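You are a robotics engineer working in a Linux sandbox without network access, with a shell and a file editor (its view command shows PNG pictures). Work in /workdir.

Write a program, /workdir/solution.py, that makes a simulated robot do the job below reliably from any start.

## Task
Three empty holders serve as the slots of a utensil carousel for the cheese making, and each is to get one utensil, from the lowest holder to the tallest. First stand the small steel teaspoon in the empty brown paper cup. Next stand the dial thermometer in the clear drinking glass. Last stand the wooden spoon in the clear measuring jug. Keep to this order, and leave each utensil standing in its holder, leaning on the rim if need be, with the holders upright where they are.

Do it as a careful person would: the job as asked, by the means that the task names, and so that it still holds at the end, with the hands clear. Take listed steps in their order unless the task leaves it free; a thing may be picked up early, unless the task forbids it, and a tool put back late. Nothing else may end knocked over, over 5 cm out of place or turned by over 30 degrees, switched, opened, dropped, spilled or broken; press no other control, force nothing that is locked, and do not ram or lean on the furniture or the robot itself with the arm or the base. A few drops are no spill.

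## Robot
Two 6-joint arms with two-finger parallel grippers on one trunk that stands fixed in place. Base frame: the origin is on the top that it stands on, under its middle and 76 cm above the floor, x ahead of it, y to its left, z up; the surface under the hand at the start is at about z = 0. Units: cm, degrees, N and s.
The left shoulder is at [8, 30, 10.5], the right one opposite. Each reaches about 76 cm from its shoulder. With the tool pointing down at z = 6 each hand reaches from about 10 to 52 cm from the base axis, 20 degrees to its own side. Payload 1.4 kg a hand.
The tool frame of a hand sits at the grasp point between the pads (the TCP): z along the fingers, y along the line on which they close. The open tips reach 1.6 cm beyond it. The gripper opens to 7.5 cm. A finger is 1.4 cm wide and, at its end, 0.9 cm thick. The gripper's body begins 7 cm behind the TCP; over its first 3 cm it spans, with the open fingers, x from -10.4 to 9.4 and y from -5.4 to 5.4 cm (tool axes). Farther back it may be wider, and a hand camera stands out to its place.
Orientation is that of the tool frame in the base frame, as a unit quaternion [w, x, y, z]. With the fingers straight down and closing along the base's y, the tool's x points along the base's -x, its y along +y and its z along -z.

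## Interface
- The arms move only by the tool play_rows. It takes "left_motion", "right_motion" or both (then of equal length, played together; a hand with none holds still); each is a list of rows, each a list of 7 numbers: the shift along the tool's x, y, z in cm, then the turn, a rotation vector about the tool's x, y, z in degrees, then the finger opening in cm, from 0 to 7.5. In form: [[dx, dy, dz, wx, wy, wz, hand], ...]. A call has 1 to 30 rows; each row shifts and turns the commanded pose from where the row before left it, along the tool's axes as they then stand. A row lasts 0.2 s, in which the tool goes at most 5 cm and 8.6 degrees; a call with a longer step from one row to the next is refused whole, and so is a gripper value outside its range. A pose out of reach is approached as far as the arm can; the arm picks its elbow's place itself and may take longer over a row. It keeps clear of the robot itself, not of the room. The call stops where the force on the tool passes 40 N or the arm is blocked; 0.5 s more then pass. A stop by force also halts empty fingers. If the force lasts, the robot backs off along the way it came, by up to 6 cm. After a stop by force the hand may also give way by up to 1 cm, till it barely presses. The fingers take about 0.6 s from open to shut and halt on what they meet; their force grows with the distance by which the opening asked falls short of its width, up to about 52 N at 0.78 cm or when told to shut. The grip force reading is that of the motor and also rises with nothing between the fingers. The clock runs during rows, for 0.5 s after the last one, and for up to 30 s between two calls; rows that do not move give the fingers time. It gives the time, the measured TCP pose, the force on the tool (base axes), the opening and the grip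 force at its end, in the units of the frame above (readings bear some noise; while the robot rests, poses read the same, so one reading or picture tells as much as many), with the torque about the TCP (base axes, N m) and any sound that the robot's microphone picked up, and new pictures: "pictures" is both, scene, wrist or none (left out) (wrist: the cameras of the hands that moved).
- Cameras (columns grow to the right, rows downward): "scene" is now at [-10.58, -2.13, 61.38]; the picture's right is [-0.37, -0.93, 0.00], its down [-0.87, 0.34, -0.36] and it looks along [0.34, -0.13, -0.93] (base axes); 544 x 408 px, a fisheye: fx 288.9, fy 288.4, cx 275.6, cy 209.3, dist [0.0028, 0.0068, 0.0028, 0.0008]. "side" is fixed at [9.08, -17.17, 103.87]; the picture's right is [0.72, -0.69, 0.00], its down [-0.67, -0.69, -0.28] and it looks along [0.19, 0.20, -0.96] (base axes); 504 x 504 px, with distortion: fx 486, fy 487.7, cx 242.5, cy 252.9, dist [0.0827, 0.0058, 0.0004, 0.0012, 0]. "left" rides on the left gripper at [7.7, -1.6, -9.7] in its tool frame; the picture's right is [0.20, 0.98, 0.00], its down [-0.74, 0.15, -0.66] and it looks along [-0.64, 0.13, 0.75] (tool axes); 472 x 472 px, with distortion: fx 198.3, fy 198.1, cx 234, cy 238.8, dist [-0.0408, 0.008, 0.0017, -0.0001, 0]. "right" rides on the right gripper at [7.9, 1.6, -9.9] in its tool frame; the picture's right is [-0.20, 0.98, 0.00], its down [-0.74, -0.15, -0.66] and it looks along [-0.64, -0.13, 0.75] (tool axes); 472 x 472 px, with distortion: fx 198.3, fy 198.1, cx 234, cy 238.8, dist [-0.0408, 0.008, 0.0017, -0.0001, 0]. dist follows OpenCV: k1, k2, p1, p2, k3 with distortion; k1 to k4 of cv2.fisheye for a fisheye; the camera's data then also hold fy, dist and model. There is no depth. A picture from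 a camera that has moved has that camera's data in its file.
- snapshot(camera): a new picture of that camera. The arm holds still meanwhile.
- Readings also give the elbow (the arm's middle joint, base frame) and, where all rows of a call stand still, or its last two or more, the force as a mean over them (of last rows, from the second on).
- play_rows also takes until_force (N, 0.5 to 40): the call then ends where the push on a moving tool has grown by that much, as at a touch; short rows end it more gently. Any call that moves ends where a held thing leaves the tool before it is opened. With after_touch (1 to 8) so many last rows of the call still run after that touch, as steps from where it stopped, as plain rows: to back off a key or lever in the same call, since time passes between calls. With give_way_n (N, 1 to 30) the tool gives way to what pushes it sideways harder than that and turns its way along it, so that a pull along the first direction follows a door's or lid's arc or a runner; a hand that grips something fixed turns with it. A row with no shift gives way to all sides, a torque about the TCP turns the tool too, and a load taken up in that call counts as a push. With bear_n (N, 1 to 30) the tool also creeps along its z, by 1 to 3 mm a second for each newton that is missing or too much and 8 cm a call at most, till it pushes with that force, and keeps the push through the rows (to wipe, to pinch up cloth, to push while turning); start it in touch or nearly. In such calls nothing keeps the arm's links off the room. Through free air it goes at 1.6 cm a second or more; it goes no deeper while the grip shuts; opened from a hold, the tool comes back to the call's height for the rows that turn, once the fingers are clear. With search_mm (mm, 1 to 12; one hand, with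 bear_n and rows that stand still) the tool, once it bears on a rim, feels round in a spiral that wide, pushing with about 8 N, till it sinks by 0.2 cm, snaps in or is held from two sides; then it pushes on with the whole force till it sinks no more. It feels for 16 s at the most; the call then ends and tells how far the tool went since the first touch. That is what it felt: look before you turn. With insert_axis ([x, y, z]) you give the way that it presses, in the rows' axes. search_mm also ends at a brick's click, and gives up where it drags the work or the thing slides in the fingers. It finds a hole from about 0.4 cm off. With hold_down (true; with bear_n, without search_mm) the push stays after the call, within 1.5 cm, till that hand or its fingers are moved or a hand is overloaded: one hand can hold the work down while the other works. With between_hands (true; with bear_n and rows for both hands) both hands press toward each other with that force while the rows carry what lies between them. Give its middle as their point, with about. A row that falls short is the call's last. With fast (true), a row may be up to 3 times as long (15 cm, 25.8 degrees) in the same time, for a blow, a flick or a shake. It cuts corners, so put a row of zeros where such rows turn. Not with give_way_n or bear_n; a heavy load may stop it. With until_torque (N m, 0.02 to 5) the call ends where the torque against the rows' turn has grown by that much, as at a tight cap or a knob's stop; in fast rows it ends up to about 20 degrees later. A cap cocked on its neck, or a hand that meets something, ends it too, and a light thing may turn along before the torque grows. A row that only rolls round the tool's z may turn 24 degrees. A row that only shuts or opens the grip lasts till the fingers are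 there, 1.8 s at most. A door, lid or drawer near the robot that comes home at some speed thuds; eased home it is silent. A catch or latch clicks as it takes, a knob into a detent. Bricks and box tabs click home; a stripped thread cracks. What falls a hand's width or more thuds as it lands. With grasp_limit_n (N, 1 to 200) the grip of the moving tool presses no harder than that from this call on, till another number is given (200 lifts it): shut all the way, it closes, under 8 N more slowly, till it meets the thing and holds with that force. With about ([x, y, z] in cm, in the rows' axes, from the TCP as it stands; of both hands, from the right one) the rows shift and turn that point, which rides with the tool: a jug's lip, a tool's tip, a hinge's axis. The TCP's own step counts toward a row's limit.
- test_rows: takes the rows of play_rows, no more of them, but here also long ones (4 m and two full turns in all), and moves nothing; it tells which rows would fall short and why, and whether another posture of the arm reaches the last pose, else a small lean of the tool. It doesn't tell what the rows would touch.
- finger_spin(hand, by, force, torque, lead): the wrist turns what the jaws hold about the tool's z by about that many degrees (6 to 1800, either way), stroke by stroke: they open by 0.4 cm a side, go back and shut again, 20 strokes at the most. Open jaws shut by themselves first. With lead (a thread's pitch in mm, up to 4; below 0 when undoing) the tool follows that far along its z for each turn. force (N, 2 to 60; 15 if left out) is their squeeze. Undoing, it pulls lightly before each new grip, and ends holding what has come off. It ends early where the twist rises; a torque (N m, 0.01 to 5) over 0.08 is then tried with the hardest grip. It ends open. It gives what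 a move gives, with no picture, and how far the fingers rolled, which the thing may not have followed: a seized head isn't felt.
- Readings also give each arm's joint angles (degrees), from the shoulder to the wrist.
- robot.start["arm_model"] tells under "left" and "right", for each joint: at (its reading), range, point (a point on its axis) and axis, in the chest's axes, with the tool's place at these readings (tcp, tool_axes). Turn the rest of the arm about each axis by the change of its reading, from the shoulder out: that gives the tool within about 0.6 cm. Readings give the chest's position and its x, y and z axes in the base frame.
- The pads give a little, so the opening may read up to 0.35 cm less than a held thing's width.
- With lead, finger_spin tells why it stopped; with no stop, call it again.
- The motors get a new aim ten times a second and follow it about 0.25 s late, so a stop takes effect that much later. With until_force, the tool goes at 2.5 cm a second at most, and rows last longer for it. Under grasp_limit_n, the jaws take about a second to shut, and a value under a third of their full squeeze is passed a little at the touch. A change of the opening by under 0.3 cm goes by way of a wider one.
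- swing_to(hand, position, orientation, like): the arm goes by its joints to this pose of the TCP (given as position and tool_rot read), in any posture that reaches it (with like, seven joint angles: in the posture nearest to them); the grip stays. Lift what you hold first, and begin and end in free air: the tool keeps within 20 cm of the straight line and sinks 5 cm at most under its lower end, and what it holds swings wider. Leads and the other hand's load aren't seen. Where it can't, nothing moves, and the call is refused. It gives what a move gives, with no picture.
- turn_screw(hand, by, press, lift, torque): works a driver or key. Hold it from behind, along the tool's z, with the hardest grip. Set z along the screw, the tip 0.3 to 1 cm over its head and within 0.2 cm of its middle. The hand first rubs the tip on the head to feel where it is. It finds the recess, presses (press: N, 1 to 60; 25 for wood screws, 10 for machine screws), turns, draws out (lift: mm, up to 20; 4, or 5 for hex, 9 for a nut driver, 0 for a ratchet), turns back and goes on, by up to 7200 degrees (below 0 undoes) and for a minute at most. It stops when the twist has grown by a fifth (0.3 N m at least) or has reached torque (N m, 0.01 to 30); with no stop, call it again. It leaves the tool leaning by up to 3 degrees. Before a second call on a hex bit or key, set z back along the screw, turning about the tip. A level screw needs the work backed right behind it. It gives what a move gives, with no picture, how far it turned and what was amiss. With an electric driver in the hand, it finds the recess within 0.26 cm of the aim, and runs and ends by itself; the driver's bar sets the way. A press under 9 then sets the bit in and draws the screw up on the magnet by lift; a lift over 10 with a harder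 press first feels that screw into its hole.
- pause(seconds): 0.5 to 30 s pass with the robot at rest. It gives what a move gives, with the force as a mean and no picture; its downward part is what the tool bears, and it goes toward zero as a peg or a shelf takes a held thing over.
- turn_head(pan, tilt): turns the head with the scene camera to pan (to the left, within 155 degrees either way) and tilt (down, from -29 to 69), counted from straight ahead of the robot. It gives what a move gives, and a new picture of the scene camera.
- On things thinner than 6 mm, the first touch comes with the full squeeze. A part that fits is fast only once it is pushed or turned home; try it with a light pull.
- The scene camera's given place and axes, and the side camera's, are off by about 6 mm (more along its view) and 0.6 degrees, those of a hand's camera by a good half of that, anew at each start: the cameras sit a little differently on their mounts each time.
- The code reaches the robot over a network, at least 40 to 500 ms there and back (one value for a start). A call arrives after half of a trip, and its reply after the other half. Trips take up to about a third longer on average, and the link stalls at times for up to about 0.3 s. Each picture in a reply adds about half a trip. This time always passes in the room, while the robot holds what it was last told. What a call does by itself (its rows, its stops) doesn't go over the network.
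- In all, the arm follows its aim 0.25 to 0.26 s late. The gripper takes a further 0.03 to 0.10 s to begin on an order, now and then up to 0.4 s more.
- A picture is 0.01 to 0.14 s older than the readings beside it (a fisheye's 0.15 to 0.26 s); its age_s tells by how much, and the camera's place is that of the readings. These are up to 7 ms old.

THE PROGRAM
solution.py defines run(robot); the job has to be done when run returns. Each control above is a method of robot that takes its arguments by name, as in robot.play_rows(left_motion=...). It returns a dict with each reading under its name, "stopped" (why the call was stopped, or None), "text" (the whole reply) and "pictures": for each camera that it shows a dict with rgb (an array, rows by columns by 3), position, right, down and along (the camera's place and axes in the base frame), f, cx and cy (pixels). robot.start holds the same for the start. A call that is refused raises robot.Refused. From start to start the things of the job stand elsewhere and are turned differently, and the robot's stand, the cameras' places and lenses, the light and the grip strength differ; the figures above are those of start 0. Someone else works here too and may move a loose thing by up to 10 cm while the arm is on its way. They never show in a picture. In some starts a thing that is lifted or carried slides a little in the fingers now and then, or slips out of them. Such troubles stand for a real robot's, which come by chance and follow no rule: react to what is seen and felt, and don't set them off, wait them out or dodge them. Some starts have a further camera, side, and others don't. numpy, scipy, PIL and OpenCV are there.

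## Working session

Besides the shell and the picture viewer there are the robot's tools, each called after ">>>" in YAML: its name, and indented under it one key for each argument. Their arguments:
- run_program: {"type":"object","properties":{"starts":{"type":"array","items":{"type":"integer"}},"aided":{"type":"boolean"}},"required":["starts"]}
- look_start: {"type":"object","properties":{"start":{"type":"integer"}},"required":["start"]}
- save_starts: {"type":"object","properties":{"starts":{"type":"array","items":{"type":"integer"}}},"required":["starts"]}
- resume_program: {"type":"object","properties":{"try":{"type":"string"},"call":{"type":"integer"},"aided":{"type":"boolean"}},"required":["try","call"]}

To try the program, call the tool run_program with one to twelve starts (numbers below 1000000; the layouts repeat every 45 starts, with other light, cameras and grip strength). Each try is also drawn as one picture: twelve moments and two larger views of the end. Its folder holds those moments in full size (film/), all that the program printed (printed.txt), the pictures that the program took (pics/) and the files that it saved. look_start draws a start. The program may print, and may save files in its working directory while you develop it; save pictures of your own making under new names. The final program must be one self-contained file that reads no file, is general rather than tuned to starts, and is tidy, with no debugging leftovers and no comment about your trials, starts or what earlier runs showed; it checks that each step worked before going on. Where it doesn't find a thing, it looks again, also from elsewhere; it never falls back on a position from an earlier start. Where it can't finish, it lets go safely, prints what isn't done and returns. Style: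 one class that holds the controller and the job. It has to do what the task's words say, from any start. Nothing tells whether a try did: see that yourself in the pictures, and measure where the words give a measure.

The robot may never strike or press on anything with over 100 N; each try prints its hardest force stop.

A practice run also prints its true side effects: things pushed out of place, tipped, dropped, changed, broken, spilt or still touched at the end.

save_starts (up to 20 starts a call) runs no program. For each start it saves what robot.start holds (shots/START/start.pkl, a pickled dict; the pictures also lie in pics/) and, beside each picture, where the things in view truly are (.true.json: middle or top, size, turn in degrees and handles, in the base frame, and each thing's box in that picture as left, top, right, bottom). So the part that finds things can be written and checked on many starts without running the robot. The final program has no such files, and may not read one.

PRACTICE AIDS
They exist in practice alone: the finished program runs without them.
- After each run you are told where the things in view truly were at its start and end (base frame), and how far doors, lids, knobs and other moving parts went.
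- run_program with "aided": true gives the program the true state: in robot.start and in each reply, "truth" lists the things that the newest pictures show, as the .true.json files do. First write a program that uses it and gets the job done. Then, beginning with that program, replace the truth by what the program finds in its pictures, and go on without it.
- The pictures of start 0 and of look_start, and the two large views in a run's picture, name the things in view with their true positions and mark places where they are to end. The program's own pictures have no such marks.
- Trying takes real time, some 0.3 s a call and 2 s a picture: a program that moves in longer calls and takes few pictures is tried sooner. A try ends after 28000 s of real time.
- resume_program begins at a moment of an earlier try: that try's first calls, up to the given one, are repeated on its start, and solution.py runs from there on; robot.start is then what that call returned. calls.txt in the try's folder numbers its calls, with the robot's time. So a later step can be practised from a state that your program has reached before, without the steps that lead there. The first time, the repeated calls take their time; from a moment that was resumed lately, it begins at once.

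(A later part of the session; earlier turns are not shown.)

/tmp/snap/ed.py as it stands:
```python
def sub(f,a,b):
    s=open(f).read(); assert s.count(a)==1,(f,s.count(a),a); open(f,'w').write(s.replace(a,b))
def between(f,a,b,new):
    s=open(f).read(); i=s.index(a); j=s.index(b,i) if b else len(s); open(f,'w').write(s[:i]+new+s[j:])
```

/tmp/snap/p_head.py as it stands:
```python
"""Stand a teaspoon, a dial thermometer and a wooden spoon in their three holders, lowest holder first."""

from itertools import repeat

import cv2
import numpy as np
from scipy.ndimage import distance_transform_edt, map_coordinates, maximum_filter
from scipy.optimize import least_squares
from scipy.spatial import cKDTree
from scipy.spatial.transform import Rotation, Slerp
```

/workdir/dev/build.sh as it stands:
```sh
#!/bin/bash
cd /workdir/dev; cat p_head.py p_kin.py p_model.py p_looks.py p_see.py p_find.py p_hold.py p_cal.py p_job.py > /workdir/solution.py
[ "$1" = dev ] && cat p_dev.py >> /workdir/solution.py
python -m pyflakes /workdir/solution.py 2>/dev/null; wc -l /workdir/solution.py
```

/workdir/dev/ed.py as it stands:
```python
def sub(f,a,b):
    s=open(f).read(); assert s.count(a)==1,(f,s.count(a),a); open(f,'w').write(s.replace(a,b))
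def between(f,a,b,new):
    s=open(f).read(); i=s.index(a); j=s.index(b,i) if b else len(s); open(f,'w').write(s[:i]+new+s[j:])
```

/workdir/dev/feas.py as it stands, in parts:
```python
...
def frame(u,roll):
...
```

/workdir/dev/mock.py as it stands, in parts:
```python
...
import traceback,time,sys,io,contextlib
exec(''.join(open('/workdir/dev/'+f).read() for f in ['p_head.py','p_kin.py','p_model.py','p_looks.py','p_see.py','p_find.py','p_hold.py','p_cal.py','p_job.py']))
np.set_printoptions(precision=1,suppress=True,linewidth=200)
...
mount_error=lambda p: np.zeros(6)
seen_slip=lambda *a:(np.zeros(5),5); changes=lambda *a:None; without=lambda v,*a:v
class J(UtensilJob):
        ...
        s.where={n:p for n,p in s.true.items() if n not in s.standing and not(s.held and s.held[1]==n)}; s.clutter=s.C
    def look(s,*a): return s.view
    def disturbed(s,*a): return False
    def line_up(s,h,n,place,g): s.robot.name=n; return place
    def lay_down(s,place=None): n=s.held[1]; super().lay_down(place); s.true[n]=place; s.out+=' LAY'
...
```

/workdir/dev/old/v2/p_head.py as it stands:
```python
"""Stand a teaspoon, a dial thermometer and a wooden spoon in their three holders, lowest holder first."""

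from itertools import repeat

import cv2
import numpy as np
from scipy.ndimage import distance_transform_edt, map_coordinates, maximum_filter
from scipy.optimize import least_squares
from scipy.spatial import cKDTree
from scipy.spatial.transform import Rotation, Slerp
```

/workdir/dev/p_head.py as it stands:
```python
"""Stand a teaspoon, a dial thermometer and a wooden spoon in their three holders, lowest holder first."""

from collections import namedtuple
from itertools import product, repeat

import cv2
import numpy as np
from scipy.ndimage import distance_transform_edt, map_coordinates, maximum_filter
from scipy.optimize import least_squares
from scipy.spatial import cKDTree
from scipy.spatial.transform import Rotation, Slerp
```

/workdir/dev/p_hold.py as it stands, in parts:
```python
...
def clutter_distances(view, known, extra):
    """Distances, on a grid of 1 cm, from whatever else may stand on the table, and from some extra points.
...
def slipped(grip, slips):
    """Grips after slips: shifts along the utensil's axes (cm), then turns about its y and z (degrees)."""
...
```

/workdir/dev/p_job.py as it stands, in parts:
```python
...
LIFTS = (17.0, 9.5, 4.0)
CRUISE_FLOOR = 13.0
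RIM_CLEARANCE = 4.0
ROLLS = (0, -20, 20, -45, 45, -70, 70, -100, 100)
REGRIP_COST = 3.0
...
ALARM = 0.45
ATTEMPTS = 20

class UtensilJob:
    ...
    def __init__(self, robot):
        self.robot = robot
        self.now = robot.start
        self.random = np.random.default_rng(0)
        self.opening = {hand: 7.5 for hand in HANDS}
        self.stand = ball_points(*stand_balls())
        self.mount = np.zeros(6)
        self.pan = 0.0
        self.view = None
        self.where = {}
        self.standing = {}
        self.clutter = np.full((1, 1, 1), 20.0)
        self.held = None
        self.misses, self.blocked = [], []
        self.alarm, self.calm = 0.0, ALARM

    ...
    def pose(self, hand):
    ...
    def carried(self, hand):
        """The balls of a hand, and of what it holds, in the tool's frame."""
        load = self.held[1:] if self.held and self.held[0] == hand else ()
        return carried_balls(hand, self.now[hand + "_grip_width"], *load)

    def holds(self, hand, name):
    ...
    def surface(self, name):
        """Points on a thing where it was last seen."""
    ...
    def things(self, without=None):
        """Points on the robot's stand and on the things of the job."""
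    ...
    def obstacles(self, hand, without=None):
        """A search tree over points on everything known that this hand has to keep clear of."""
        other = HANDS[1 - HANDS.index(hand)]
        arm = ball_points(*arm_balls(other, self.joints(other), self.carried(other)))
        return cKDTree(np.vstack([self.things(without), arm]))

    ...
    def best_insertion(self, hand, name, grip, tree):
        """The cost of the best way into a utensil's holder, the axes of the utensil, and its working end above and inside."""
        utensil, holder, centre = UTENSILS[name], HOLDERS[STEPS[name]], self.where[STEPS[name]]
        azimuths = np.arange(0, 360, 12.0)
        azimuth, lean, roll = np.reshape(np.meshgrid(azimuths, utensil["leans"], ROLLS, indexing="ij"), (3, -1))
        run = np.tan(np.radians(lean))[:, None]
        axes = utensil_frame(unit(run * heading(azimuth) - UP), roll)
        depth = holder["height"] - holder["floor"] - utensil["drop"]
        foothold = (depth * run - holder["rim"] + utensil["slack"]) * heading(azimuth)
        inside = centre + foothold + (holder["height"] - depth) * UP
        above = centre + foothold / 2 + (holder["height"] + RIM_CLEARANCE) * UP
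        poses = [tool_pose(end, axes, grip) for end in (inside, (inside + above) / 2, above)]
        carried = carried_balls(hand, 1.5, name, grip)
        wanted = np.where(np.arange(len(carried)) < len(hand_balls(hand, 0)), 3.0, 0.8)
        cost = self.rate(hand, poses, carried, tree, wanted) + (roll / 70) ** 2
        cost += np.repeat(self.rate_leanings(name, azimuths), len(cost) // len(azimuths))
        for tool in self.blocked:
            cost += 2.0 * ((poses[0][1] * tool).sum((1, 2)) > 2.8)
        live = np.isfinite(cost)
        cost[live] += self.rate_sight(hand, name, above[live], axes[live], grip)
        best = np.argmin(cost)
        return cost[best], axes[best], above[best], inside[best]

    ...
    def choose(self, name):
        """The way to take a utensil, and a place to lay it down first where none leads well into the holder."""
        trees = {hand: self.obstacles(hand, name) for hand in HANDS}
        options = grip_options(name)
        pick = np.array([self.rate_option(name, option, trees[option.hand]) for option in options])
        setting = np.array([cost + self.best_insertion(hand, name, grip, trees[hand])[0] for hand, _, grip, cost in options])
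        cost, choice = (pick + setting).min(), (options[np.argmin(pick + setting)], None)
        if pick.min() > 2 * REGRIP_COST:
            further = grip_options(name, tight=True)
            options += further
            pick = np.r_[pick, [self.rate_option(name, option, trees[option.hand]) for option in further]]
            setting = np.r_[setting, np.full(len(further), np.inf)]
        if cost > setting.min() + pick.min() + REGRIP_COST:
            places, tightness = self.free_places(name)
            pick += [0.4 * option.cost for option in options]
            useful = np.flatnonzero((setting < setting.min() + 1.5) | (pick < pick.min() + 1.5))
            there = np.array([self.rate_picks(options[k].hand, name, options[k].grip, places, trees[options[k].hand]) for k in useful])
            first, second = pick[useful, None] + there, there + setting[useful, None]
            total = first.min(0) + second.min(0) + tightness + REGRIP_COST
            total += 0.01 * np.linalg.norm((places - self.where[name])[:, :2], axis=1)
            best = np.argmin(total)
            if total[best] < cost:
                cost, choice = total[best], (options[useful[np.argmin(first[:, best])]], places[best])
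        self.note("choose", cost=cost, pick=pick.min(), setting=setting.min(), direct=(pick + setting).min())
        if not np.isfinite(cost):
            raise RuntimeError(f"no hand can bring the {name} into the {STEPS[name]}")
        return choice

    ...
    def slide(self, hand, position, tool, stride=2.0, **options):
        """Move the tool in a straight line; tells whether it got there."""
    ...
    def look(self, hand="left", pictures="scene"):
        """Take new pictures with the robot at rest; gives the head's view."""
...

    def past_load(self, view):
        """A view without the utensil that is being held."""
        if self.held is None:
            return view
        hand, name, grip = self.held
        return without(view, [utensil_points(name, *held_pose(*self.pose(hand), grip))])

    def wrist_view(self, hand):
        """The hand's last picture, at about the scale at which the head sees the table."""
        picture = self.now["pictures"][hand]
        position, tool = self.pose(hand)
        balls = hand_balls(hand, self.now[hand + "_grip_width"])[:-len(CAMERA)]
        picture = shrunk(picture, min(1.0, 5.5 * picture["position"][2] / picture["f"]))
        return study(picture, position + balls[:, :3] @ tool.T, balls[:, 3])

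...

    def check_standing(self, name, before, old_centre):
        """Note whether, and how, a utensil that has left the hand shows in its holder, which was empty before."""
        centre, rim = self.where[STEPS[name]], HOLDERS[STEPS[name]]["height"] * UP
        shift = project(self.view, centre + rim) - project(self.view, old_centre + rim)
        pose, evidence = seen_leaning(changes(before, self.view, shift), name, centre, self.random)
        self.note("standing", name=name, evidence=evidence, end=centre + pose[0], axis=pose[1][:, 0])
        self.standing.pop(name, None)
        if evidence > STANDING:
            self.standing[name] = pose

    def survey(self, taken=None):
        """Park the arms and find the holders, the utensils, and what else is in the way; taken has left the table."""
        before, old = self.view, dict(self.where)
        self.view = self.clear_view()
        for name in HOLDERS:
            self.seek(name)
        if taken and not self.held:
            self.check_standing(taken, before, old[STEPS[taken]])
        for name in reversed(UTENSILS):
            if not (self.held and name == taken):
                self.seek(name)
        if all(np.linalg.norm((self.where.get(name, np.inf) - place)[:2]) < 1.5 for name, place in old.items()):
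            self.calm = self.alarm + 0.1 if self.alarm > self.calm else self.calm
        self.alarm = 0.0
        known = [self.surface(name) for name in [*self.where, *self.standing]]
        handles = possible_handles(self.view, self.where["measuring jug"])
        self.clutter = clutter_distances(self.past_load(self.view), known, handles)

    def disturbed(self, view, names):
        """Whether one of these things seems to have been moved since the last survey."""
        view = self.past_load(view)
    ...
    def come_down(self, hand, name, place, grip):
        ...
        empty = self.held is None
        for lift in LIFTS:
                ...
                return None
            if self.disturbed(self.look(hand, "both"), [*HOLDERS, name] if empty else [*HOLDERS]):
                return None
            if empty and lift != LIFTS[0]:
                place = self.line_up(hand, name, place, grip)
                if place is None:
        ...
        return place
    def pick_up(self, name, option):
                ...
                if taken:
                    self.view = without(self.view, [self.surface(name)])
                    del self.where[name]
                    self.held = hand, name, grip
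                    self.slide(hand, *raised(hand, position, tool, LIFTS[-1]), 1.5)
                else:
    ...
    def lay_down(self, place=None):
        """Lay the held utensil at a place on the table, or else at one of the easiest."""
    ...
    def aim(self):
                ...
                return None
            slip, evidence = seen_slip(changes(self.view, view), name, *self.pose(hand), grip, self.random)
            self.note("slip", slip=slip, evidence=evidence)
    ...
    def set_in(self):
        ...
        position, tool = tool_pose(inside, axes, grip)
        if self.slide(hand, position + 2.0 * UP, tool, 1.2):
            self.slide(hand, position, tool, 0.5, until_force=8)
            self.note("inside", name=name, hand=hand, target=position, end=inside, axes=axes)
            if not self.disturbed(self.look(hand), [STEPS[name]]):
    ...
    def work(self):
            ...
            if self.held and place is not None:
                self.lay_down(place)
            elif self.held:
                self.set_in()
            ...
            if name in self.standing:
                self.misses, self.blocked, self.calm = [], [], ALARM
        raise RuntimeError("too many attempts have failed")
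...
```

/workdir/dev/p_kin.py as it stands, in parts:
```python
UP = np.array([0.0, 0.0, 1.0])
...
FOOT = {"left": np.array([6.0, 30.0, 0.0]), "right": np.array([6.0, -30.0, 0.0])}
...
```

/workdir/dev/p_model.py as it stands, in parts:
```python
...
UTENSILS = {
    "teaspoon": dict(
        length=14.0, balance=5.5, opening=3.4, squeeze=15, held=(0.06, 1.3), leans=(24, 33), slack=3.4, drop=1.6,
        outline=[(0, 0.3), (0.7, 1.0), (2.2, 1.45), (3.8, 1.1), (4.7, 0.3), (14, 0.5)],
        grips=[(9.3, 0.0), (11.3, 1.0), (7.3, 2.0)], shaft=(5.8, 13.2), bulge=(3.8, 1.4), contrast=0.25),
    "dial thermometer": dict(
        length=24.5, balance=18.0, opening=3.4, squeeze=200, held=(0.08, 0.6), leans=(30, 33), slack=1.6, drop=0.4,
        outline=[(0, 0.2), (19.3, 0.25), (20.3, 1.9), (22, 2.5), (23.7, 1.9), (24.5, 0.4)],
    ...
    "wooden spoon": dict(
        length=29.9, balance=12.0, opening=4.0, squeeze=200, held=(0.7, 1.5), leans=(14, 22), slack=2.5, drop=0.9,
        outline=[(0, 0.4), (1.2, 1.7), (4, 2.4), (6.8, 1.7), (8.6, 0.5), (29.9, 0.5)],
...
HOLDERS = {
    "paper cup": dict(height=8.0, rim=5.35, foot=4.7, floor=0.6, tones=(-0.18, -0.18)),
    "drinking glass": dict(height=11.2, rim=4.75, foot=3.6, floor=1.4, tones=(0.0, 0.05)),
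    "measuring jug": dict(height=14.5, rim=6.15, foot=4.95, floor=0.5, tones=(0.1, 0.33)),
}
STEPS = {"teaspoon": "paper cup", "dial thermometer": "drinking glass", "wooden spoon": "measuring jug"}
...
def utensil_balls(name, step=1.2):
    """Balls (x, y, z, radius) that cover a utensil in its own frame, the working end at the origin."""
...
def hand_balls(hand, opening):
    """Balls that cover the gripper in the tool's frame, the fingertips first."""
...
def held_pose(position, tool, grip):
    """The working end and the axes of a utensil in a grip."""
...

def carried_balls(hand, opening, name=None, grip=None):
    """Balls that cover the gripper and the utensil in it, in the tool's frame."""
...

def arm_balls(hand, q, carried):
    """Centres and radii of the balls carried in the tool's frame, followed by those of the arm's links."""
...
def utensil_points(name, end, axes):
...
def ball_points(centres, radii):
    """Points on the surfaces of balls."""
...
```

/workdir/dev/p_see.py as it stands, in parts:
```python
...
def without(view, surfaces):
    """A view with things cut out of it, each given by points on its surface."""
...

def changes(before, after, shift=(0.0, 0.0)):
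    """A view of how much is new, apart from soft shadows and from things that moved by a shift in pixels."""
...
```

```bash
cd /workdir/dev; export OMP_NUM_THREADS=1 OPENBLAS_NUM_THREADS=1; mkdir -p old/c5; cp p_*.py old/c5/; cat > /tmp/e1.py <<'EOF'
from ed import *
# seat
sub('p_model.py','leans=(24, 33), slack=3.4, drop=1.6,','leans=(24, 33), slack=3.4, drop=1.6, seat=0.0,')
sub('p_model.py','leans=(30, 33), slack=1.6, drop=0.4,','leans=(31, 33), slack=1.75, drop=0.0, seat=1.5,')
sub('p_model.py','leans=(14, 22), slack=2.5, drop=0.9,','leans=(14, 22), slack=2.5, drop=0.9, seat=0.0,')
sub('p_job.py','''        if self.slide(hand, position + 2.0 * UP, tool, 1.2):
            self.slide(hand, position, tool, 0.5, until_force=8)
''','''        if self.slide(hand, position - 2.5 * axes[:, 0], tool, 1.2):
            self.slide(hand, position + UTENSILS[name]["seat"] * axes[:, 0], tool, 0.5, until_force=7)
''')
# regrips
sub('p_job.py','''        if cost > setting.min() + pick.min() + REGRIP_COST:''','''        detour = REGRIP_COST * (1 + self.regrips)
        if cost > setting.min() + pick.min() + detour:''')
sub('p_job.py','second.min(0) + tightness + REGRIP_COST','second.min(0) + tightness + detour')
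sub('p_job.py','''        self.misses, self.blocked = [], []
''','''        self.misses, self.blocked, self.regrips = [], [], 0
''')
sub('p_job.py','''                    self.view = without(self.view, [self.surface(name)])
                    del self.where[name]
                    self.held = hand, name, grip
''','''                    self.backdrop = without(self.backdrop, [self.surface(name)])
                    del self.where[name]
                    self.held, self.misses = (hand, name, grip), []
''')
sub('p_job.py','''                self.lay_down(place)
''','''                self.regrips += 1
                self.lay_down(place)
''')
sub('p_job.py','self.misses, self.blocked, self.calm = [], [], ALARM','self.blocked, self.regrips, self.calm = [], 0, ALARM')
sub('p_job.py','ATTEMPTS = 20','ATTEMPTS = 30')
# guard
sub('p_job.py','''        return cKDTree(np.vstack([self.things(without), arm]))''','''        guards = ball_points(FOOT[hand] + [[0, -6, 6], [0, 6, 6]], np.full(2, 4.8))
        return cKDTree(np.vstack([self.things(without), arm, guards]))''')
# slides
sub('p_job.py','RIM_CLEARANCE = 4.0','RIM_CLEARANCE = 7.0\nSLIDE = 3.5')
sub('p_job.py','''        """The balls of a hand, and of what it holds, in the tool's frame."""
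        load = self.held[1:] if self.held and self.held[0] == hand else ()
        return carried_balls(hand, self.now[hand + "_grip_width"], *load)
''','''        """The balls of a hand, and of what it holds, in the tool's frame; the utensil may slide out a little."""
        balls = hand_balls(hand, self.now[hand + "_grip_width"])
        if self.held is None or self.held[0] != hand:
            return balls
        _, name, grip = self.held
        slid = held_balls(name, slipped(grip, np.array([-SLIDE, 0, 0, 0, 0])))
        return np.vstack([balls, held_balls(name, grip), slid[:6]])
''')
between('p_model.py','def carried_balls(','def arm_balls(','''def held_balls(name, grip):
    """Balls that cover a held utensil in the tool's frame, its working end first."""
    balls = utensil_balls(name, 2.0)
    return np.c_[(balls[:, :3] - grip[0]) @ grip[1], balls[:, 3]]


''')
sub('p_job.py','carried = carried_balls(hand, 1.5, name, grip)','carried = np.vstack([hand_balls(hand, 1.5), held_balls(name, grip)])')
# backdrop
sub('p_see.py','def changes(before','''def filled(view, other):
    """A view whose hidden parts are taken from another one of the same camera."""
    layers = {key: np.where(view["shown"][..., None] > 0, view[key], other[key]) for key in ("logs", "lines", "tones")}
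    return dict(view, shown=np.maximum(view["shown"], other["shown"]), **layers)


def changes(before''')
sub('p_job.py','        self.view = None\n','        self.view = self.backdrop = None\n')
between('p_job.py','    def past_load(','    def wrist_view(','''    def past_load(self, view, slips=((0, 0, 0, 0, 0),)):
        """A view without the utensil that is being held, whichever of these slips it has made."""
        if self.held is None:
            return view
        hand, name, grip = self.held
        poses = [held_pose(*self.pose(hand), slipped(grip, slip)) for slip in np.array(slips, float)]
        return without(view, [np.vstack([utensil_points(name, *pose) for pose in poses])])

''')
sub('p_job.py','''    def check_standing(self, name, before, old_centre):
        """Note whether, and how, a utensil that has left the hand shows in its holder, which was empty before."""''','''    def check_standing(self, name, old_centre):
        """Note whether, and how, a utensil that has left the hand shows in its holder, which was empty before."""''')
sub('p_job.py','changes(before, self.view, shift)','changes(self.backdrop, self.view, shift)')
sub('p_job.py','''        before, old = self.view, dict(self.where)
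''','''        old = dict(self.where)
''')
sub('p_job.py','self.check_standing(taken, before, old[STEPS[taken]])','self.check_standing(taken, old[STEPS[taken]])')
sub('p_job.py','''        self.clutter = clutter_distances(self.past_load(self.view), known, handles)
''','''        self.clutter = clutter_distances(self.past_load(self.view), known, handles)
        unloaded = self.past_load(self.view, list(product((-5, 2), [0], [0], (-40, 0, 40), [0])))
        self.backdrop = filled(unloaded, self.backdrop) if self.held else self.view
''')
sub('p_job.py','''            if self.disturbed(self.look(hand, "both"), [*HOLDERS, name] if empty else [*HOLDERS]):
                return None
            if empty and lift != LIFTS[0]:''','''            view = self.look(hand, "both")
            if self.disturbed(view, [*HOLDERS, name] if empty else [*HOLDERS]):
                return None
            if empty:
                self.backdrop = filled(self.backdrop, view)
            if empty and lift != LIFTS[0]:''')
sub('p_job.py','changes(self.view, view)','changes(self.backdrop, view)')
sub('mock.py','without=lambda v,*a:v','without=lambda v,*a:v; filled=without')
EOF
python /tmp/e1.py && PYTHONPATH=. python /tmp/e1.py 2>/dev/null; grep -n "backdrop" p_job.py
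```

```text
Traceback (most recent call last):
  File "/tmp/e1.py", line 1, in <module>
    from ed import *
ModuleNotFoundError: No module named 'ed'
```

```bash
cd /workdir/dev; export OMP_NUM_THREADS=1 OPENBLAS_NUM_THREADS=1; PYTHONPATH=. python /tmp/e1.py; grep -n "backdrop" p_job.py; python - <<'EOF'
from ed import *
sub('mock.py',"    def look(s,*a): return s.view\n","    def look(s,*a): return s.view\n    def past_load(s,v,*a): return v\n")
EOF
time python mock.py > /tmp/m1.txt; cat /tmp/m1.txt
```

```text
28:        self.view = self.backdrop = None
423:        pose, evidence = seen_leaning(changes(self.backdrop, self.view, shift), name, centre, self.random)
447:        self.backdrop = filled(unloaded, self.backdrop) if self.held else self.view
480:                self.backdrop = filled(self.backdrop, view)
501:                    self.backdrop = without(self.backdrop, [self.surface(name)])
545:            slip, evidence = seen_slip(changes(self.backdrop, view), name, *self.pose(hand), grip, self.random)
0 m4 8s  | c0.5 l9 | c0.9 l17 | c1.1 r18  
1 m4 7s  | c2.3 r10 | c1.4 l17 | c0.6 l19  
2 m5 10s  | c6.1 LAY | c0.1 l9 | c1.6 l17 | c0.7 l19  
3 m5 6s  | c0.5 l9 | c1.9 r16 | c0.7 l19  
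4 m4 16s  | c6.6 LAY | c0.2 l9 | c5.3 LAY | c0.2 r17 | c1.1 r18  
5 m4 6s  | c0.4 r10 | c0.6 l17 | c2.3 l22  
6 m4 6s  | c0.5 l9 | c1.5 r16 | c0.7 l19  
7 m4 14s  | c0.3 r10 | c4.0 LAY | c0.6 r17 | c0.7 l19  
8 m4 11s  | c6.1 LAY | c0.1 r9 | c1.2 r17 | c0.6 l19  
9 m4 9s  | c0.2 l9 | c1.3 l17 | c2.6 r18  
10 m4 7s  | c0.1 l9 | c2.9 r16 | c0.8 l19  
11 m5 13s  | c3.9 LAY | c0.1 l9 | c0.6 r17 | c2.2 r18  
12 m4 8s  | c0.3 r9 | c0.7 l17 | c0.7 l19  
13 m5 15s  | c1.9 l9 | c4.2 LAY | c0.8 l17 | c0.7 l19  
14 m5 20s  | c3.8 LAY | c0.1 l9 | c4.4 LAY | c0.7 l17 | c2.2 r18  
15 m5 13s  | c0.2 r9 | c4.4 LAY | c0.9 l17 | c3.1 r18  
16 m1 14s  | c0.2 r9 | c4.2 LAY | c0.8 l17 | c0.7 l19  
17 m4 7s  | c0.2 r9 | c1.3 r17 | c2.4 l22  
18 m4 11s  | c3.3 r10 | c0.8 l17 | c0.6 l19  
19 m5 8s  | c0.2 r9 | c0.2 r17 | c0.7 l19  
20 m4 7s  | c0.2 l9 | c1.7 l16 | c0.7 l19  
21 m7 10s  | c5.6 r9 | c3.1 r16 | c1.2 l18  
22 m4 7s  | c0.2 l9 | c2.6 r16 | c0.7 l19  
23 m6 6s  | c0.7 r9 | c1.8 r17 | c1.1 l18  
24 m2 8s  | c1.1 r9 | c3.1 r16 | c1.5 l22  
25 m4 11s  | c9.0 l9 | c0.7 r16 | c0.8 l19  
26 m4 11s  | c1.0 r9 | c1.8 l16 | c5.3 LAY | c1.1 l19  
27 m4 7s  | c0.3 r9 | c1.6 r16 | c1.7 r18  
28 m-2 11s  | c5.2 LAY | c0.1 l9 | c2.6 r16 | c0.6 l19 ['begin', 'rise', 'slide'] [ 0 
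29 m2 12s  | c0.9 l9 | c4.6 LAY | c1.2 r17 | c0.6 l19  
30 m5 6s  | c0.7 l9 | c1.3 l16 | c1.6 l18  
31 m5 5s  | c0.2 l9 | c0.8 l16 | c1.2 l18  
32 m4 12s  | c1.0 l9 | c4.2 LAY | c0.5 r17 | c0.7 l19  
33 m4 6s  | c2.1 r12 | c1.5 r16 | c0.7 l19  
34 m4 13s  | c3.9 LAY | c0.3 r9 | c3.0 r16 | c0.7 l19  
35 m3 13s  | c0.2 r9 | c4.0 LAY | c0.6 r16 | c0.6 l19  
36 m4 7s  | c0.1 l9 | c1.5 r16 | c0.7 l19  
37 m4 7s  | c0.7 l9 | c1.6 r16 | c1.1 r18  
38 m4 6s  | c0.5 r10 | c1.9 r18 | c0.6 l19  
39 m4 6s  | c0.2 r9 | c1.2 r16 | c1.0 l19  
40 m4 6s  | c0.1 l9 | c0.3 l17 | c0.7 l19  
41 m4 13s  | c0.2 r9 | c3.7 LAY | c0.5 r17 | c0.6 l19  
42 m7 7s  | c0.3 l10 | c1.0 l16 | c1.2 l19  
43 m4 12s  | c0.3 r9 | c3.7 LAY | c0.5 r17 | c0.6 l19  
44 m4 7s  | c0.4 r9 | c2.5 r16 | c1.2 r18  
real	3m34.994s
user	6m59.459s
sys	0m2.411s
```

```bash
cd /workdir/dev; export OMP_NUM_THREADS=1 OPENBLAS_NUM_THREADS=1; ./build.sh dev; (python mock.py $(seq 1000 1062) > /tmp/m2.txt 2>&1 &)
```

```text
1347 /workdir/solution.py
```

>>> run_program:
  starts: [123,130,132,120,131,133,134,135,136,137]
  aided: true

```text
start 123: the program ran to its end; ended at 246 s after 97 calls; force stops 0; side effects: none; picture: runs/031_start123/film.png
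truly, at the start (base frame, cm): teaspoon middle [26.2, -28.9, 0.7], turned -78.0 degrees; paper cup middle [37.0, -23.0, 4.0], turned -90.0 degrees; dial thermometer middle [38.5, -5.4, 0.6], turned -90.0 degrees; drinking glass middle [52.0, -5.8, 5.6], turned 139.0 degrees; wooden spoon middle [20.6, 11.6, 0.8], turned 97.0 degrees; measuring jug middle [43.8, 16.8, 7.3], turned 175.0 degrees; paper cup of salt middle [38.1, -39.7, 4.0], turned 10.0 degrees; ricotta basket middle [52.0, 33.5, 3.6], turned -90.0 degrees; dough scraper middle [51.1, -28.2, 0.9], turned -93.0 degrees; dough scraper middle [52.7, -32.4, 0.6], turned 90.0 degrees; ladle middle [31.5, 57.0, 4.4], turned -88.0 degrees; ricotta basket middle [65.0, 34.0, 3.6], turned -73.0 degrees; hob plus button middle [45.6, -57.7, 3.8], slid to -0.0 (shut 0.0, open 0.2); steel dish middle [32.7, -56.5, 1.6], turned -90.0 degrees; hob minus button middle [49.6, -57.7, 3.8], slid to -0.0 (shut 0.0, open 0.2); colander middle [57.0, 55.0, 6.3], turned -70.0 degrees
truly, at the end (base frame, cm): teaspoon middle [38.7, -22.4, 5.7], turned -139.0 degrees; paper cup middle [37.0, -23.0, 4.0], turned -90.0 degrees; dial thermometer middle [53.7, -2.2, 11.2], turned -107.0 degrees; drinking glass middle [52.0, -5.8, 5.6], turned 139.0 degrees; wooden spoon middle [46.0, 13.0, 12.9], turned 102.0 degrees; measuring jug middle [43.8, 16.8, 7.3], turned 175.0 degrees
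truly, parts that move: hob plus button slides from 0 (shut) to 2 (open) mm: -0 at the start, -0 to -0 on the way, -0 at the end; hob minus button slides from 0 (shut) to 2 (open) mm: -0 at the start, -0 to -0 on the way, -0 at the end
clock 245.8 cpu 65

start 130: the program ran to its end; ended at 255 s after 113 calls; force stops 1, the hardest at 40 N; side effects: none; picture: runs/031_start130/film.png
truly, at the start (base frame, cm): teaspoon middle [15.8, -7.2, 0.7], turned 72.0 degrees; paper cup middle [37.0, -3.0, 4.0], turned -90.0 degrees; dial thermometer middle [24.6, 31.0, 0.6], turned 137.0 degrees; drinking glass middle [50.8, 11.2, 5.6], turned 28.0 degrees; wooden spoon middle [17.6, 16.3, 0.8], turned -177.0 degrees; measuring jug middle [49.5, 31.1, 7.3], turned -171.0 degrees; hob plus button middle [45.6, -37.7, 3.8], slid to -0.0 (shut 0.0, open 0.2); paper cup of salt middle [38.1, -19.7, 4.0], turned 10.0 degrees; steel dish middle [32.7, -36.5, 1.6], turned -90.0 degrees; hob minus button middle [49.6, -37.7, 3.8], slid to -0.0 (shut 0.0, open 0.2); skimmer middle [33.8, -49.6, 2.0], turned -86.0 degrees; dough scraper middle [52.7, -12.4, 0.6], turned 90.0 degrees; hob power button middle [64.0, -37.7, 3.8], slid to -0.0 (shut 0.0, open 0.2); ricotta basket middle [52.0, 53.5, 3.6], turned -90.0 degrees; dough scraper middle [51.1, -8.2, 0.9], turned -93.0 degrees; induction hob middle [54.8, -55.5, 3.0], turned -90.0 degrees
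truly, at the end (base frame, cm): teaspoon middle [37.2, -4.4, 5.6], turned 82.0 degrees; paper cup middle [37.0, -3.0, 4.0], turned -90.0 degrees; dial thermometer middle [52.1, 7.6, 11.2], turned 111.0 degrees; drinking glass middle [50.8, 11.2, 5.6], turned 28.0 degrees; wooden spoon middle [53.0, 28.1, 12.9], turned 118.0 degrees; measuring jug middle [49.4, 31.1, 7.3], turned -171.0 degrees
truly, parts that move: hob plus button slides from 0 (shut) to 2 (open) mm: -0 at the start, -0 to -0 on the way, -0 at the end; hob minus button slides from 0 (shut) to 2 (open) mm: -0 at the start, -0 to -0 on the way, -0 at the end; hob power button slides from 0 (shut) to 2 (open) mm: -0 at the start, -0 to -0 on the way, -0 at the end
STOP 56.9 None teaspoon 3.37
STOP 142.3 stopped in row 1 (left hand): the force on the tool passed its limit at 40 N (the readings are from after the stop); the commanded pose is now the measured one None 0.22
disturbed 192.6 ['pape', 'drin', 'meas', 'wood'] [0.08 0.47 0.08 0.04]
clock 254.4 cpu 76

start 132: the program ran to its end; ended at 253 s after 107 calls; force stops 0; side effects: none; picture: runs/031_start132/film.png
truly, at the start (base frame, cm): teaspoon middle [14.2, 13.8, 0.7], turned 101.0 degrees; paper cup middle [37.0, 17.0, 4.0], turned -90.0 degrees; dial thermometer middle [38.5, 34.6, 0.6], turned -90.0 degrees; drinking glass middle [53.4, 26.3, 5.6], turned -86.0 degrees; wooden spoon middle [18.3, 53.2, 0.8], turned 139.0 degrees; measuring jug middle [50.7, 54.9, 7.3], turned 100.0 degrees; skimmer middle [33.8, -29.6, 2.0], turned -86.0 degrees; steel dish middle [32.7, -16.5, 1.6], turned -90.0 degrees; dough scraper middle [51.1, 11.8, 0.9], turned -93.0 degrees; hob plus button middle [45.6, -17.7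, 3.8], slid to -0.0 (shut 0.0, open 0.2); hob minus button middle [49.6, -17.7, 3.8], slid to -0.0 (shut 0.0, open 0.2); stock pot middle [54.8, -38.1, 13.6], turned -90.0 degrees; induction hob middle [54.8, -35.5, 3.0], turned -90.0 degrees; dough scraper middle [52.7, 7.6, 0.6], turned 90.0 degrees; paper cup of salt middle [38.1, 0.3, 4.0], turned 10.0 degrees; wooden board middle [76.0, 43.0, 1.5], turned -90.0 degrees
truly, at the end (base frame, cm): teaspoon middle [37.8, 15.6, 5.6], turned 138.0 degrees; paper cup middle [37.0, 17.0, 4.0], turned -90.0 degrees; dial thermometer middle [50.5, 23.9, 11.1], turned 32.0 degrees; drinking glass middle [53.7, 26.4, 5.6], turned -86.0 degrees; wooden spoon middle [52.4, 49.7, 12.7], turned 112.0 degrees; measuring jug middle [50.7, 54.9, 7.3], turned 100.0 degrees; stock pot middle [54.8, -38.1, 13.6], turned -90.0 degrees
truly, parts that move: hob plus button slides from 0 (shut) to 2 (open) mm: -0 at the start, -0 to -0 on the way, -0 at the end; hob minus button slides from 0 (shut) to 2 (open) mm: -0 at the start, -0 to -0 on the way, -0 at the end; hob power button slides from 0 (shut) to 2 (open) mm: -0 at the start, -0 to -0 on the way, -0 at the end
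disturbed 77.6 ['pape', 'drin', 'meas'] [0.02 0.1  0.67]
clock 252.8 cpu 79

start 120: the program ran to its end; ended at 474 s after 199 calls; force stops 0; side effects: none; picture: runs/031_start120/film.png
truly, at the start (base frame, cm): teaspoon middle [20.5, 17.0, 0.7], turned -131.0 degrees; paper cup middle [37.0, 27.0, 4.0], turned -90.0 degrees; dial thermometer middle [38.5, 44.6, 0.6], turned -90.0 degrees; drinking glass middle [51.5, 40.0, 5.6], turned -173.0 degrees; wooden spoon middle [18.7, 48.1, 0.8], turned -147.0 degrees; measuring jug middle [44.8, 66.1, 7.3], turned -2.0 degrees; dough scraper middle [51.1, 21.8, 0.9], turned -93.0 degrees; paper cup of salt middle [38.1, 10.3, 4.0], turned 10.0 degrees; dough scraper middle [52.7, 17.6, 0.6], turned 90.0 degrees; skimmer middle [33.8, -19.6, 2.0], turned -86.0 degrees; stock pot middle [54.8, -28.1, 13.6], turned -90.0 degrees; induction hob middle [54.8, -25.5, 3.0], turned -90.0 degrees; steel dish middle [32.7, -6.5, 1.6], turned -90.0 degrees; hob plus button middle [45.6, -7.7, 3.8], slid to -0.0 (shut 0.0, open 0.2); egg middle [71.1, 8.5, 3.3], turned 23.0 degrees; hob minus button middle [49.6, -7.7, 3.8], slid to -0.0 (shut 0.0, open 0.2)
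truly, at the end (base frame, cm): teaspoon middle [37.7, 25.9, 5.6], turned 140.0 degrees; paper cup middle [37.0, 27.0, 4.0], turned -90.0 degrees; dial thermometer middle [54.3, 37.3, 11.2], turned 130.0 degrees; drinking glass middle [51.5, 40.0, 5.6], turned -173.0 degrees; wooden spoon middle [43.1, 62.4, 12.9], turned 88.0 degrees; measuring jug middle [44.8, 66.1, 7.3], turned -1.0 degrees; stock pot middle [54.8, -28.1, 13.6], turned -90.0 degrees
truly, parts that move: hob plus button slides from 0 (shut) to 2 (open) mm: -0 at the start, -0 to -0 on the way, -0 at the end; hob minus button slides from 0 (shut) to 2 (open) mm: -0 at the start, -0 to -0 on the way, -0 at the end
STOP 252.9 None wooden spoon 3.99
STOP 333.6 None wooden spoon 4.0
clock 474.1 cpu 153

start 131: the program ran to its end; ended at 255 s after 115 calls; force stops 0; side effects: none; picture: runs/031_start131/film.png
truly, at the start (base frame, cm): teaspoon middle [24.5, -16.8, 0.7], turned -61.0 degrees; paper cup middle [37.0, -18.0, 4.0], turned -90.0 degrees; dial thermometer middle [38.5, -0.4, 0.6], turned -90.0 degrees; drinking glass middle [52.2, -8.9, 5.6], turned 98.0 degrees; wooden spoon middle [19.9, 5.4, 0.8], turned -120.0 degrees; measuring jug middle [48.0, 13.5, 7.3], turned -90.0 degrees; paper cup of salt middle [38.1, -34.7, 4.0], turned 10.0 degrees; dough scraper middle [52.7, -27.4, 0.6], turned 90.0 degrees; ricotta basket middle [52.0, 38.5, 3.6], turned -90.0 degrees; dough scraper middle [51.1, -23.2, 0.9], turned -93.0 degrees; hob plus button middle [45.6, -52.7, 3.8], slid to -0.0 (shut 0.0, open 0.2); steel dish middle [32.7, -51.5, 1.6], turned -90.0 degrees; hob minus button middle [49.6, -52.7, 3.8], slid to -0.0 (shut 0.0, open 0.2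); ladle middle [31.5, 62.0, 4.4], turned -88.0 degrees; ricotta basket middle [65.0, 39.0, 3.6], turned -73.0 degrees; egg middle [71.1, -36.5, 3.3], turned 23.0 degrees
truly, at the end (base frame, cm): teaspoon middle [37.7, -17.0, 5.6], turned -109.0 degrees; paper cup middle [37.0, -18.1, 4.0], turned -90.0 degrees; dial thermometer middle [56.2, -9.4, 11.2], turned 165.0 degrees; drinking glass middle [52.2, -8.9, 5.6], turned 98.0 degrees; wooden spoon middle [47.5, 11.2, 13.0], turned 73.0 degrees; measuring jug middle [48.0, 13.5, 7.3], turned -90.0 degrees
truly, parts that move: hob plus button slides from 0 (shut) to 2 (open) mm: -0 at the start, -0 to -0 on the way, -0 at the end; hob minus button slides from 0 (shut) to 2 (open) mm: -0 at the start, -0 to -0 on the way, -0 at the end
clock 254.8 cpu 72

start 133: the program ran to its end; ended at 321 s after 119 calls; force stops 1, the hardest at 40 N; side effects: none; picture: runs/031_start133/film.png
truly, at the start (base frame, cm): teaspoon middle [23.2, -22.7, 0.7], turned -49.0 degrees; paper cup middle [37.0, -18.0, 4.0], turned -90.0 degrees; dial thermometer middle [38.5, -0.4, 0.6], turned -90.0 degrees; drinking glass middle [53.6, -8.4, 5.6], turned 2.0 degrees; wooden spoon middle [26.0, 12.8, 0.8], turned 79.0 degrees; measuring jug middle [48.0, 13.5, 7.3], turned -90.0 degrees; paper cup of salt middle [38.1, -34.7, 4.0], turned 10.0 degrees; ricotta basket middle [52.0, 38.5, 3.6], turned -90.0 degrees; dough scraper middle [52.7, -27.4, 0.6], turned 90.0 degrees; dough scraper middle [51.1, -23.2, 0.9], turned -93.0 degrees; hob plus button middle [45.6, -52.7, 3.8], slid to -0.0 (shut 0.0, open 0.2); steel dish middle [32.7, -51.5, 1.6], turned -90.0 degrees; hob minus button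 middle [49.6, -52.7, 3.8], slid to -0.0 (shut 0.0, open 0.2); ladle middle [31.5, 62.0, 4.4], turned -88.0 degrees; ricotta basket middle [65.0, 39.0, 3.6], turned -73.0 degrees; egg middle [71.1, -36.5, 3.3], turned 23.0 degrees
truly, at the end (base frame, cm): teaspoon middle [38.1, -16.7, 5.7], turned -141.0 degrees; paper cup middle [37.0, -18.0, 4.0], turned -90.0 degrees; dial thermometer middle [50.0, -7.0, 11.0], turned -25.0 degrees; drinking glass middle [53.8, -8.4, 5.6], turned 2.0 degrees; wooden spoon middle [56.2, 10.1, 12.9], turned -160.0 degrees; measuring jug middle [52.6, 7.3, 7.3], turned -89.0 degrees
truly, parts that move: hob plus button slides from 0 (shut) to 2 (open) mm: -0 at the start, -0 to -0 on the way, -0 at the end; hob minus button slides from 0 (shut) to 2 (open) mm: -0 at the start, -0 to -0 on the way, -0 at the end; hob power button slides from 0 (shut) to 2 (open) mm: -0 at the start, -0 to -0 on the way, -0 at the end; dial turns from 0 (shut) to 355 (open) degrees: 0 at the start, 0 to 0 on the way, 0 at the end
STOP 57.6 stopped in row 1 (right hand): the force on the tool passed its limit at 40 N (the readings are from after the stop); the commanded pose is now the measured one None 1.81
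disturbed 101.0 ['pape', 'drin', 'meas', 'dial'] [ 0.03  0.07  1.5  -0.01]
clock 320.9 cpu 86

start 134: the program ran to its end; ended at 283 s after 121 calls; force stops 2, the hardest at 40 N; side effects: none; picture: runs/031_start134/film.png
truly, at the start (base frame, cm): teaspoon middle [20.8, -35.8, 0.7], turned -113.0 degrees; paper cup middle [37.0, -33.0, 4.0], turned -90.0 degrees; dial thermometer middle [42.1, -12.3, 0.6], turned -92.0 degrees; drinking glass middle [54.0, -7.9, 5.6], turned 90.0 degrees; wooden spoon middle [19.3, -13.1, 0.8], turned -25.0 degrees; measuring jug middle [41.8, 7.9, 7.3], turned 176.0 degrees; ladle middle [31.5, 47.0, 4.4], turned -88.0 degrees; ricotta basket middle [52.0, 23.5, 3.6], turned -90.0 degrees; dough scraper middle [51.1, -38.2, 0.9], turned -93.0 degrees; paper cup of salt middle [38.1, -49.7, 4.0], turned 10.0 degrees; colander middle [57.0, 45.0, 6.3], turned -70.0 degrees; dough scraper middle [52.7, -42.4, 0.6], turned 90.0 degrees; ricotta basket middle [65.0, 24.0, 3.6], turned -73.0 degrees; cheesecloth middle [10.1, 47.9, 0.0]; egg middle [71.1, -51.5, 3.3], turned 23.0 degrees; ricotta basket middle [78.0, 24.5, 3.6], turned -56.0 degrees
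truly, at the end (base frame, cm): teaspoon middle [38.5, -32.1, 5.7], turned -161.0 degrees; paper cup middle [37.0, -33.0, 4.0], turned -90.0 degrees; dial thermometer middle [57.8, -8.4, 11.2], turned 170.0 degrees; drinking glass middle [54.0, -7.9, 5.6], turned 90.0 degrees; wooden spoon middle [40.1, 10.0, 13.0], turned -47.0 degrees; measuring jug middle [41.9, 7.9, 7.3], turned 176.0 degrees
truly, parts that move: hob plus button slides from 0 (shut) to 2 (open) mm: -0 at the start, -0 to -0 on the way, -0 at the end; hob minus button slides from 0 (shut) to 2 (open) mm: -0 at the start, -0 to -0 on the way, -0 at the end; hob power button slides from 0 (shut) to 2 (open) mm: -0 at the start, -0 to -0 on the way, -0 at the end; dial turns from 0 (shut) to 355 (open) degrees: 0 at the start, 0 to 0 on the way, 0 at the end
STOP 54.4 stopped in row 1 (right hand): the force on the tool passed its limit at 40 N (the readings are from after the stop); the commanded pose is now the measured one None 2.4
STOP 251.3 stopped in row 1 (right hand): the force on the tool passed its limit at 40 N (the readings are from after the stop); the commanded pose is now the measured one None 1.32
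clock 282.9 cpu 77

start 135: the program ran to its end; ended at 351 s after 134 calls; force stops 1, the hardest at 40 N; side effects: none; picture: runs/031_start135/film.png
truly, at the start (base frame, cm): teaspoon middle [10.0, -9.9, 0.7], turned 56.0 degrees; paper cup middle [29.7, -16.7, 4.0], turned 24.0 degrees; dial thermometer middle [31.9, 15.3, 0.6], turned 85.0 degrees; drinking glass middle [45.0, -9.2, 5.6], turned -170.0 degrees; wooden spoon middle [21.4, 8.0, 0.8], turned -100.0 degrees; measuring jug middle [45.1, 10.3, 7.3], turned 98.0 degrees; paper cup of salt middle [33.1, -34.7, 4.0], turned 10.0 degrees; dough scraper middle [47.7, -27.4, 0.6], turned 90.0 degrees; ricotta basket middle [47.0, 38.5, 3.6], turned -90.0 degrees; dough scraper middle [46.1, -23.2, 0.9], turned -93.0 degrees; ricotta basket middle [60.0, 39.0, 3.6], turned -73.0 degrees; hob plus button middle [40.6, -52.7, 3.8], slid to -0.0 (shut 0.0, open 0.2); hob minus button middle [44.6, -52.7, 3.8], slid to -0.0 (shut 0.0, open 0.2); steel dish middle [27.7, -51.5, 1.6], turned -90.0 degrees; egg middle [66.1, -36.5, 3.3], turned 23.0 degrees; ladle middle [26.5, 62.0, 4.4], turned -88.0 degrees
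truly, at the end (base frame, cm): teaspoon middle [28.7, -17.8, 5.6], turned 54.0 degrees; paper cup middle [29.7, -16.7, 4.0], turned 24.0 degrees; dial thermometer middle [48.9, -8.4, 11.1], turned -172.0 degrees; drinking glass middle [45.0, -9.2, 5.6], turned -170.0 degrees; wooden spoon middle [45.5, 4.6, 12.7], turned 81.0 degrees; measuring jug middle [45.1, 10.4, 7.3], turned 98.0 degrees
truly, parts that move: hob plus button slides from 0 (shut) to 2 (open) mm: -0 at the start, -0 to -0 on the way, -0 at the end; hob minus button slides from 0 (shut) to 2 (open) mm: -0 at the start, -0 to -0 on the way, -0 at the end; hob power button slides from 0 (shut) to 2 (open) mm: -0 at the start, -0 to -0 on the way, -0 at the end
disturbed 48.0 ['pape', 'drin', 'meas', 'teas'] [0.05 0.06 0.12 0.55]
STOP 123.7 stopped in row 1 (right hand): the force on the tool passed its limit at 40 N (the readings are from after the stop); the commanded pose is now the measured one None 1.66
clock 350.8 cpu 85

start 136: the program ran to its end; ended at 413 s after 173 calls; force stops 1, the hardest at 40 N; side effects: none; picture: runs/031_start136/film.png
truly, at the start (base frame, cm): teaspoon middle [27.0, -25.6, 0.7], turned 88.0 degrees; paper cup middle [37.0, -23.0, 4.0], turned -90.0 degrees; dial thermometer middle [36.7, 18.2, 0.6], turned 84.0 degrees; drinking glass middle [38.9, -8.8, 5.6], turned -162.0 degrees; wooden spoon middle [18.7, 9.1, 0.8], turned 88.0 degrees; measuring jug middle [50.7, 12.5, 7.3], turned 2.0 degrees; paper cup of salt middle [38.1, -39.7, 4.0], turned 10.0 degrees; ricotta basket middle [52.0, 33.5, 3.6], turned -90.0 degrees; dough scraper middle [51.1, -28.2, 0.9], turned -93.0 degrees; dough scraper middle [52.7,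 -32.4, 0.6], turned 90.0 degrees; ladle middle [31.5, 57.0, 4.4], turned -88.0 degrees; ricotta basket middle [65.0, 34.0, 3.6], turned -73.0 degrees; hob plus button middle [45.6, -57.7, 3.8], slid to -0.0 (shut 0.0, open 0.2); steel dish middle [32.7, -56.5, 1.6], turned -90.0 degrees; hob minus button middle [49.6, -57.7, 3.8], slid to -0.0 (shut 0.0, open 0.2); colander middle [57.0, 55.0, 6.3], turned -70.0 degrees
truly, at the end (base frame, cm): teaspoon middle [38.3, -22.7, 5.6], turned -145.0 degrees; paper cup middle [37.0, -23.0, 4.0], turned -90.0 degrees; dial thermometer middle [42.8, -9.2, 11.1], turned 171.0 degrees; drinking glass middle [38.9, -8.8, 5.6], turned -162.0 degrees; wooden spoon middle [48.0, 8.8, 12.9], turned 73.0 degrees; measuring jug middle [50.7, 12.5, 7.3], turned 2.0 degrees
truly, parts that move: hob plus button slides from 0 (shut) to 2 (open) mm: -0 at the start, -0 to -0 on the way, -0 at the end; hob minus button slides from 0 (shut) to 2 (open) mm: -0 at the start, -0 to -0 on the way, -0 at the end; hob power button slides from 0 (shut) to 2 (open) mm: -0 at the start, -0 to -0 on the way, -0 at the end
STOP 107.0 stopped in row 1 (left hand): the force on the tool passed its limit at 40 N (the readings are from after the stop); the commanded pose is now the measured one None 0.24
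STOP 110.1 None dial thermometer 3.41
STOP 153.0 None dial thermometer 3.4
disturbed 289.2 ['pape', 'drin', 'meas', 'wood'] [ 0.07  0.5   0.13 -0.02]
disturbed 307.6 ['pape', 'drin', 'meas', 'wood'] [ 0.09  0.6   0.14 -0.02]
STOP 346.8 None wooden spoon 3.99
clock 413.3 cpu 132

start 137: the program ran to its end; ended at 256 s after 112 calls; force stops 0; side effects: none; picture: runs/031_start137/film.png
truly, at the start (base frame, cm): teaspoon middle [28.7, -12.7, 0.7], turned 167.0 degrees; paper cup middle [37.0, -23.0, 4.0], turned -90.0 degrees; dial thermometer middle [36.6, 11.8, 0.6], turned 96.0 degrees; drinking glass middle [52.0, -12.3, 5.6], turned 115.0 degrees; wooden spoon middle [18.8, 14.1, 0.8], turned 106.0 degrees; measuring jug middle [50.4, 8.5, 7.3], turned -81.0 degrees; paper cup of salt middle [38.1, -39.7, 4.0], turned 10.0 degrees; ricotta basket middle [52.0, 33.5, 3.6], turned -90.0 degrees; dough scraper middle [51.1, -28.2, 0.9], turned -93.0 degrees; dough scraper middle [52.7, -32.4, 0.6], turned 90.0 degrees; ladle middle [31.5, 57.0, 4.4], turned -88.0 degrees; ricotta basket middle [65.0, 34.0, 3.6], turned -73.0 degrees; hob plus button middle [45.6, -57.7, 3.8], slid to -0.0 (shut 0.0, open 0.2); steel dish middle [32.7, -56.5, 1.6], turned -90.0 degrees; hob minus button middle [49.6, -57.7, 3.8], slid to -0.0 (shut 0.0, open 0.2); colander middle [57.0, 55.0, 6.3], turned -70.0 degrees
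truly, at the end (base frame, cm): teaspoon middle [38.1, -22.6, 5.6], turned -156.0 degrees; paper cup middle [37.0, -23.0, 4.0], turned -90.0 degrees; dial thermometer middle [55.1, -9.7, 11.1], turned -144.0 degrees; drinking glass middle [52.0, -12.3, 5.6], turned 115.0 degrees; wooden spoon middle [48.7, 6.5, 12.9], turned 66.0 degrees; measuring jug middle [50.4, 8.5, 7.3], turned -81.0 degrees
truly, parts that move: hob plus button slides from 0 (shut) to 2 (open) mm: -0 at the start, -0 to -0 on the way, -0 at the end; hob minus button slides from 0 (shut) to 2 (open) mm: -0 at the start, -0 to -0 on the way, -0 at the end; hob power button slides from 0 (shut) to 2 (open) mm: -0 at the start, -0 to -0 on the way, -0 at the end; dial turns from 0 (shut) to 355 (open) degrees: 0 at the start, 0 to 0 on the way, 0 at the end
clock 256.1 cpu 69
```

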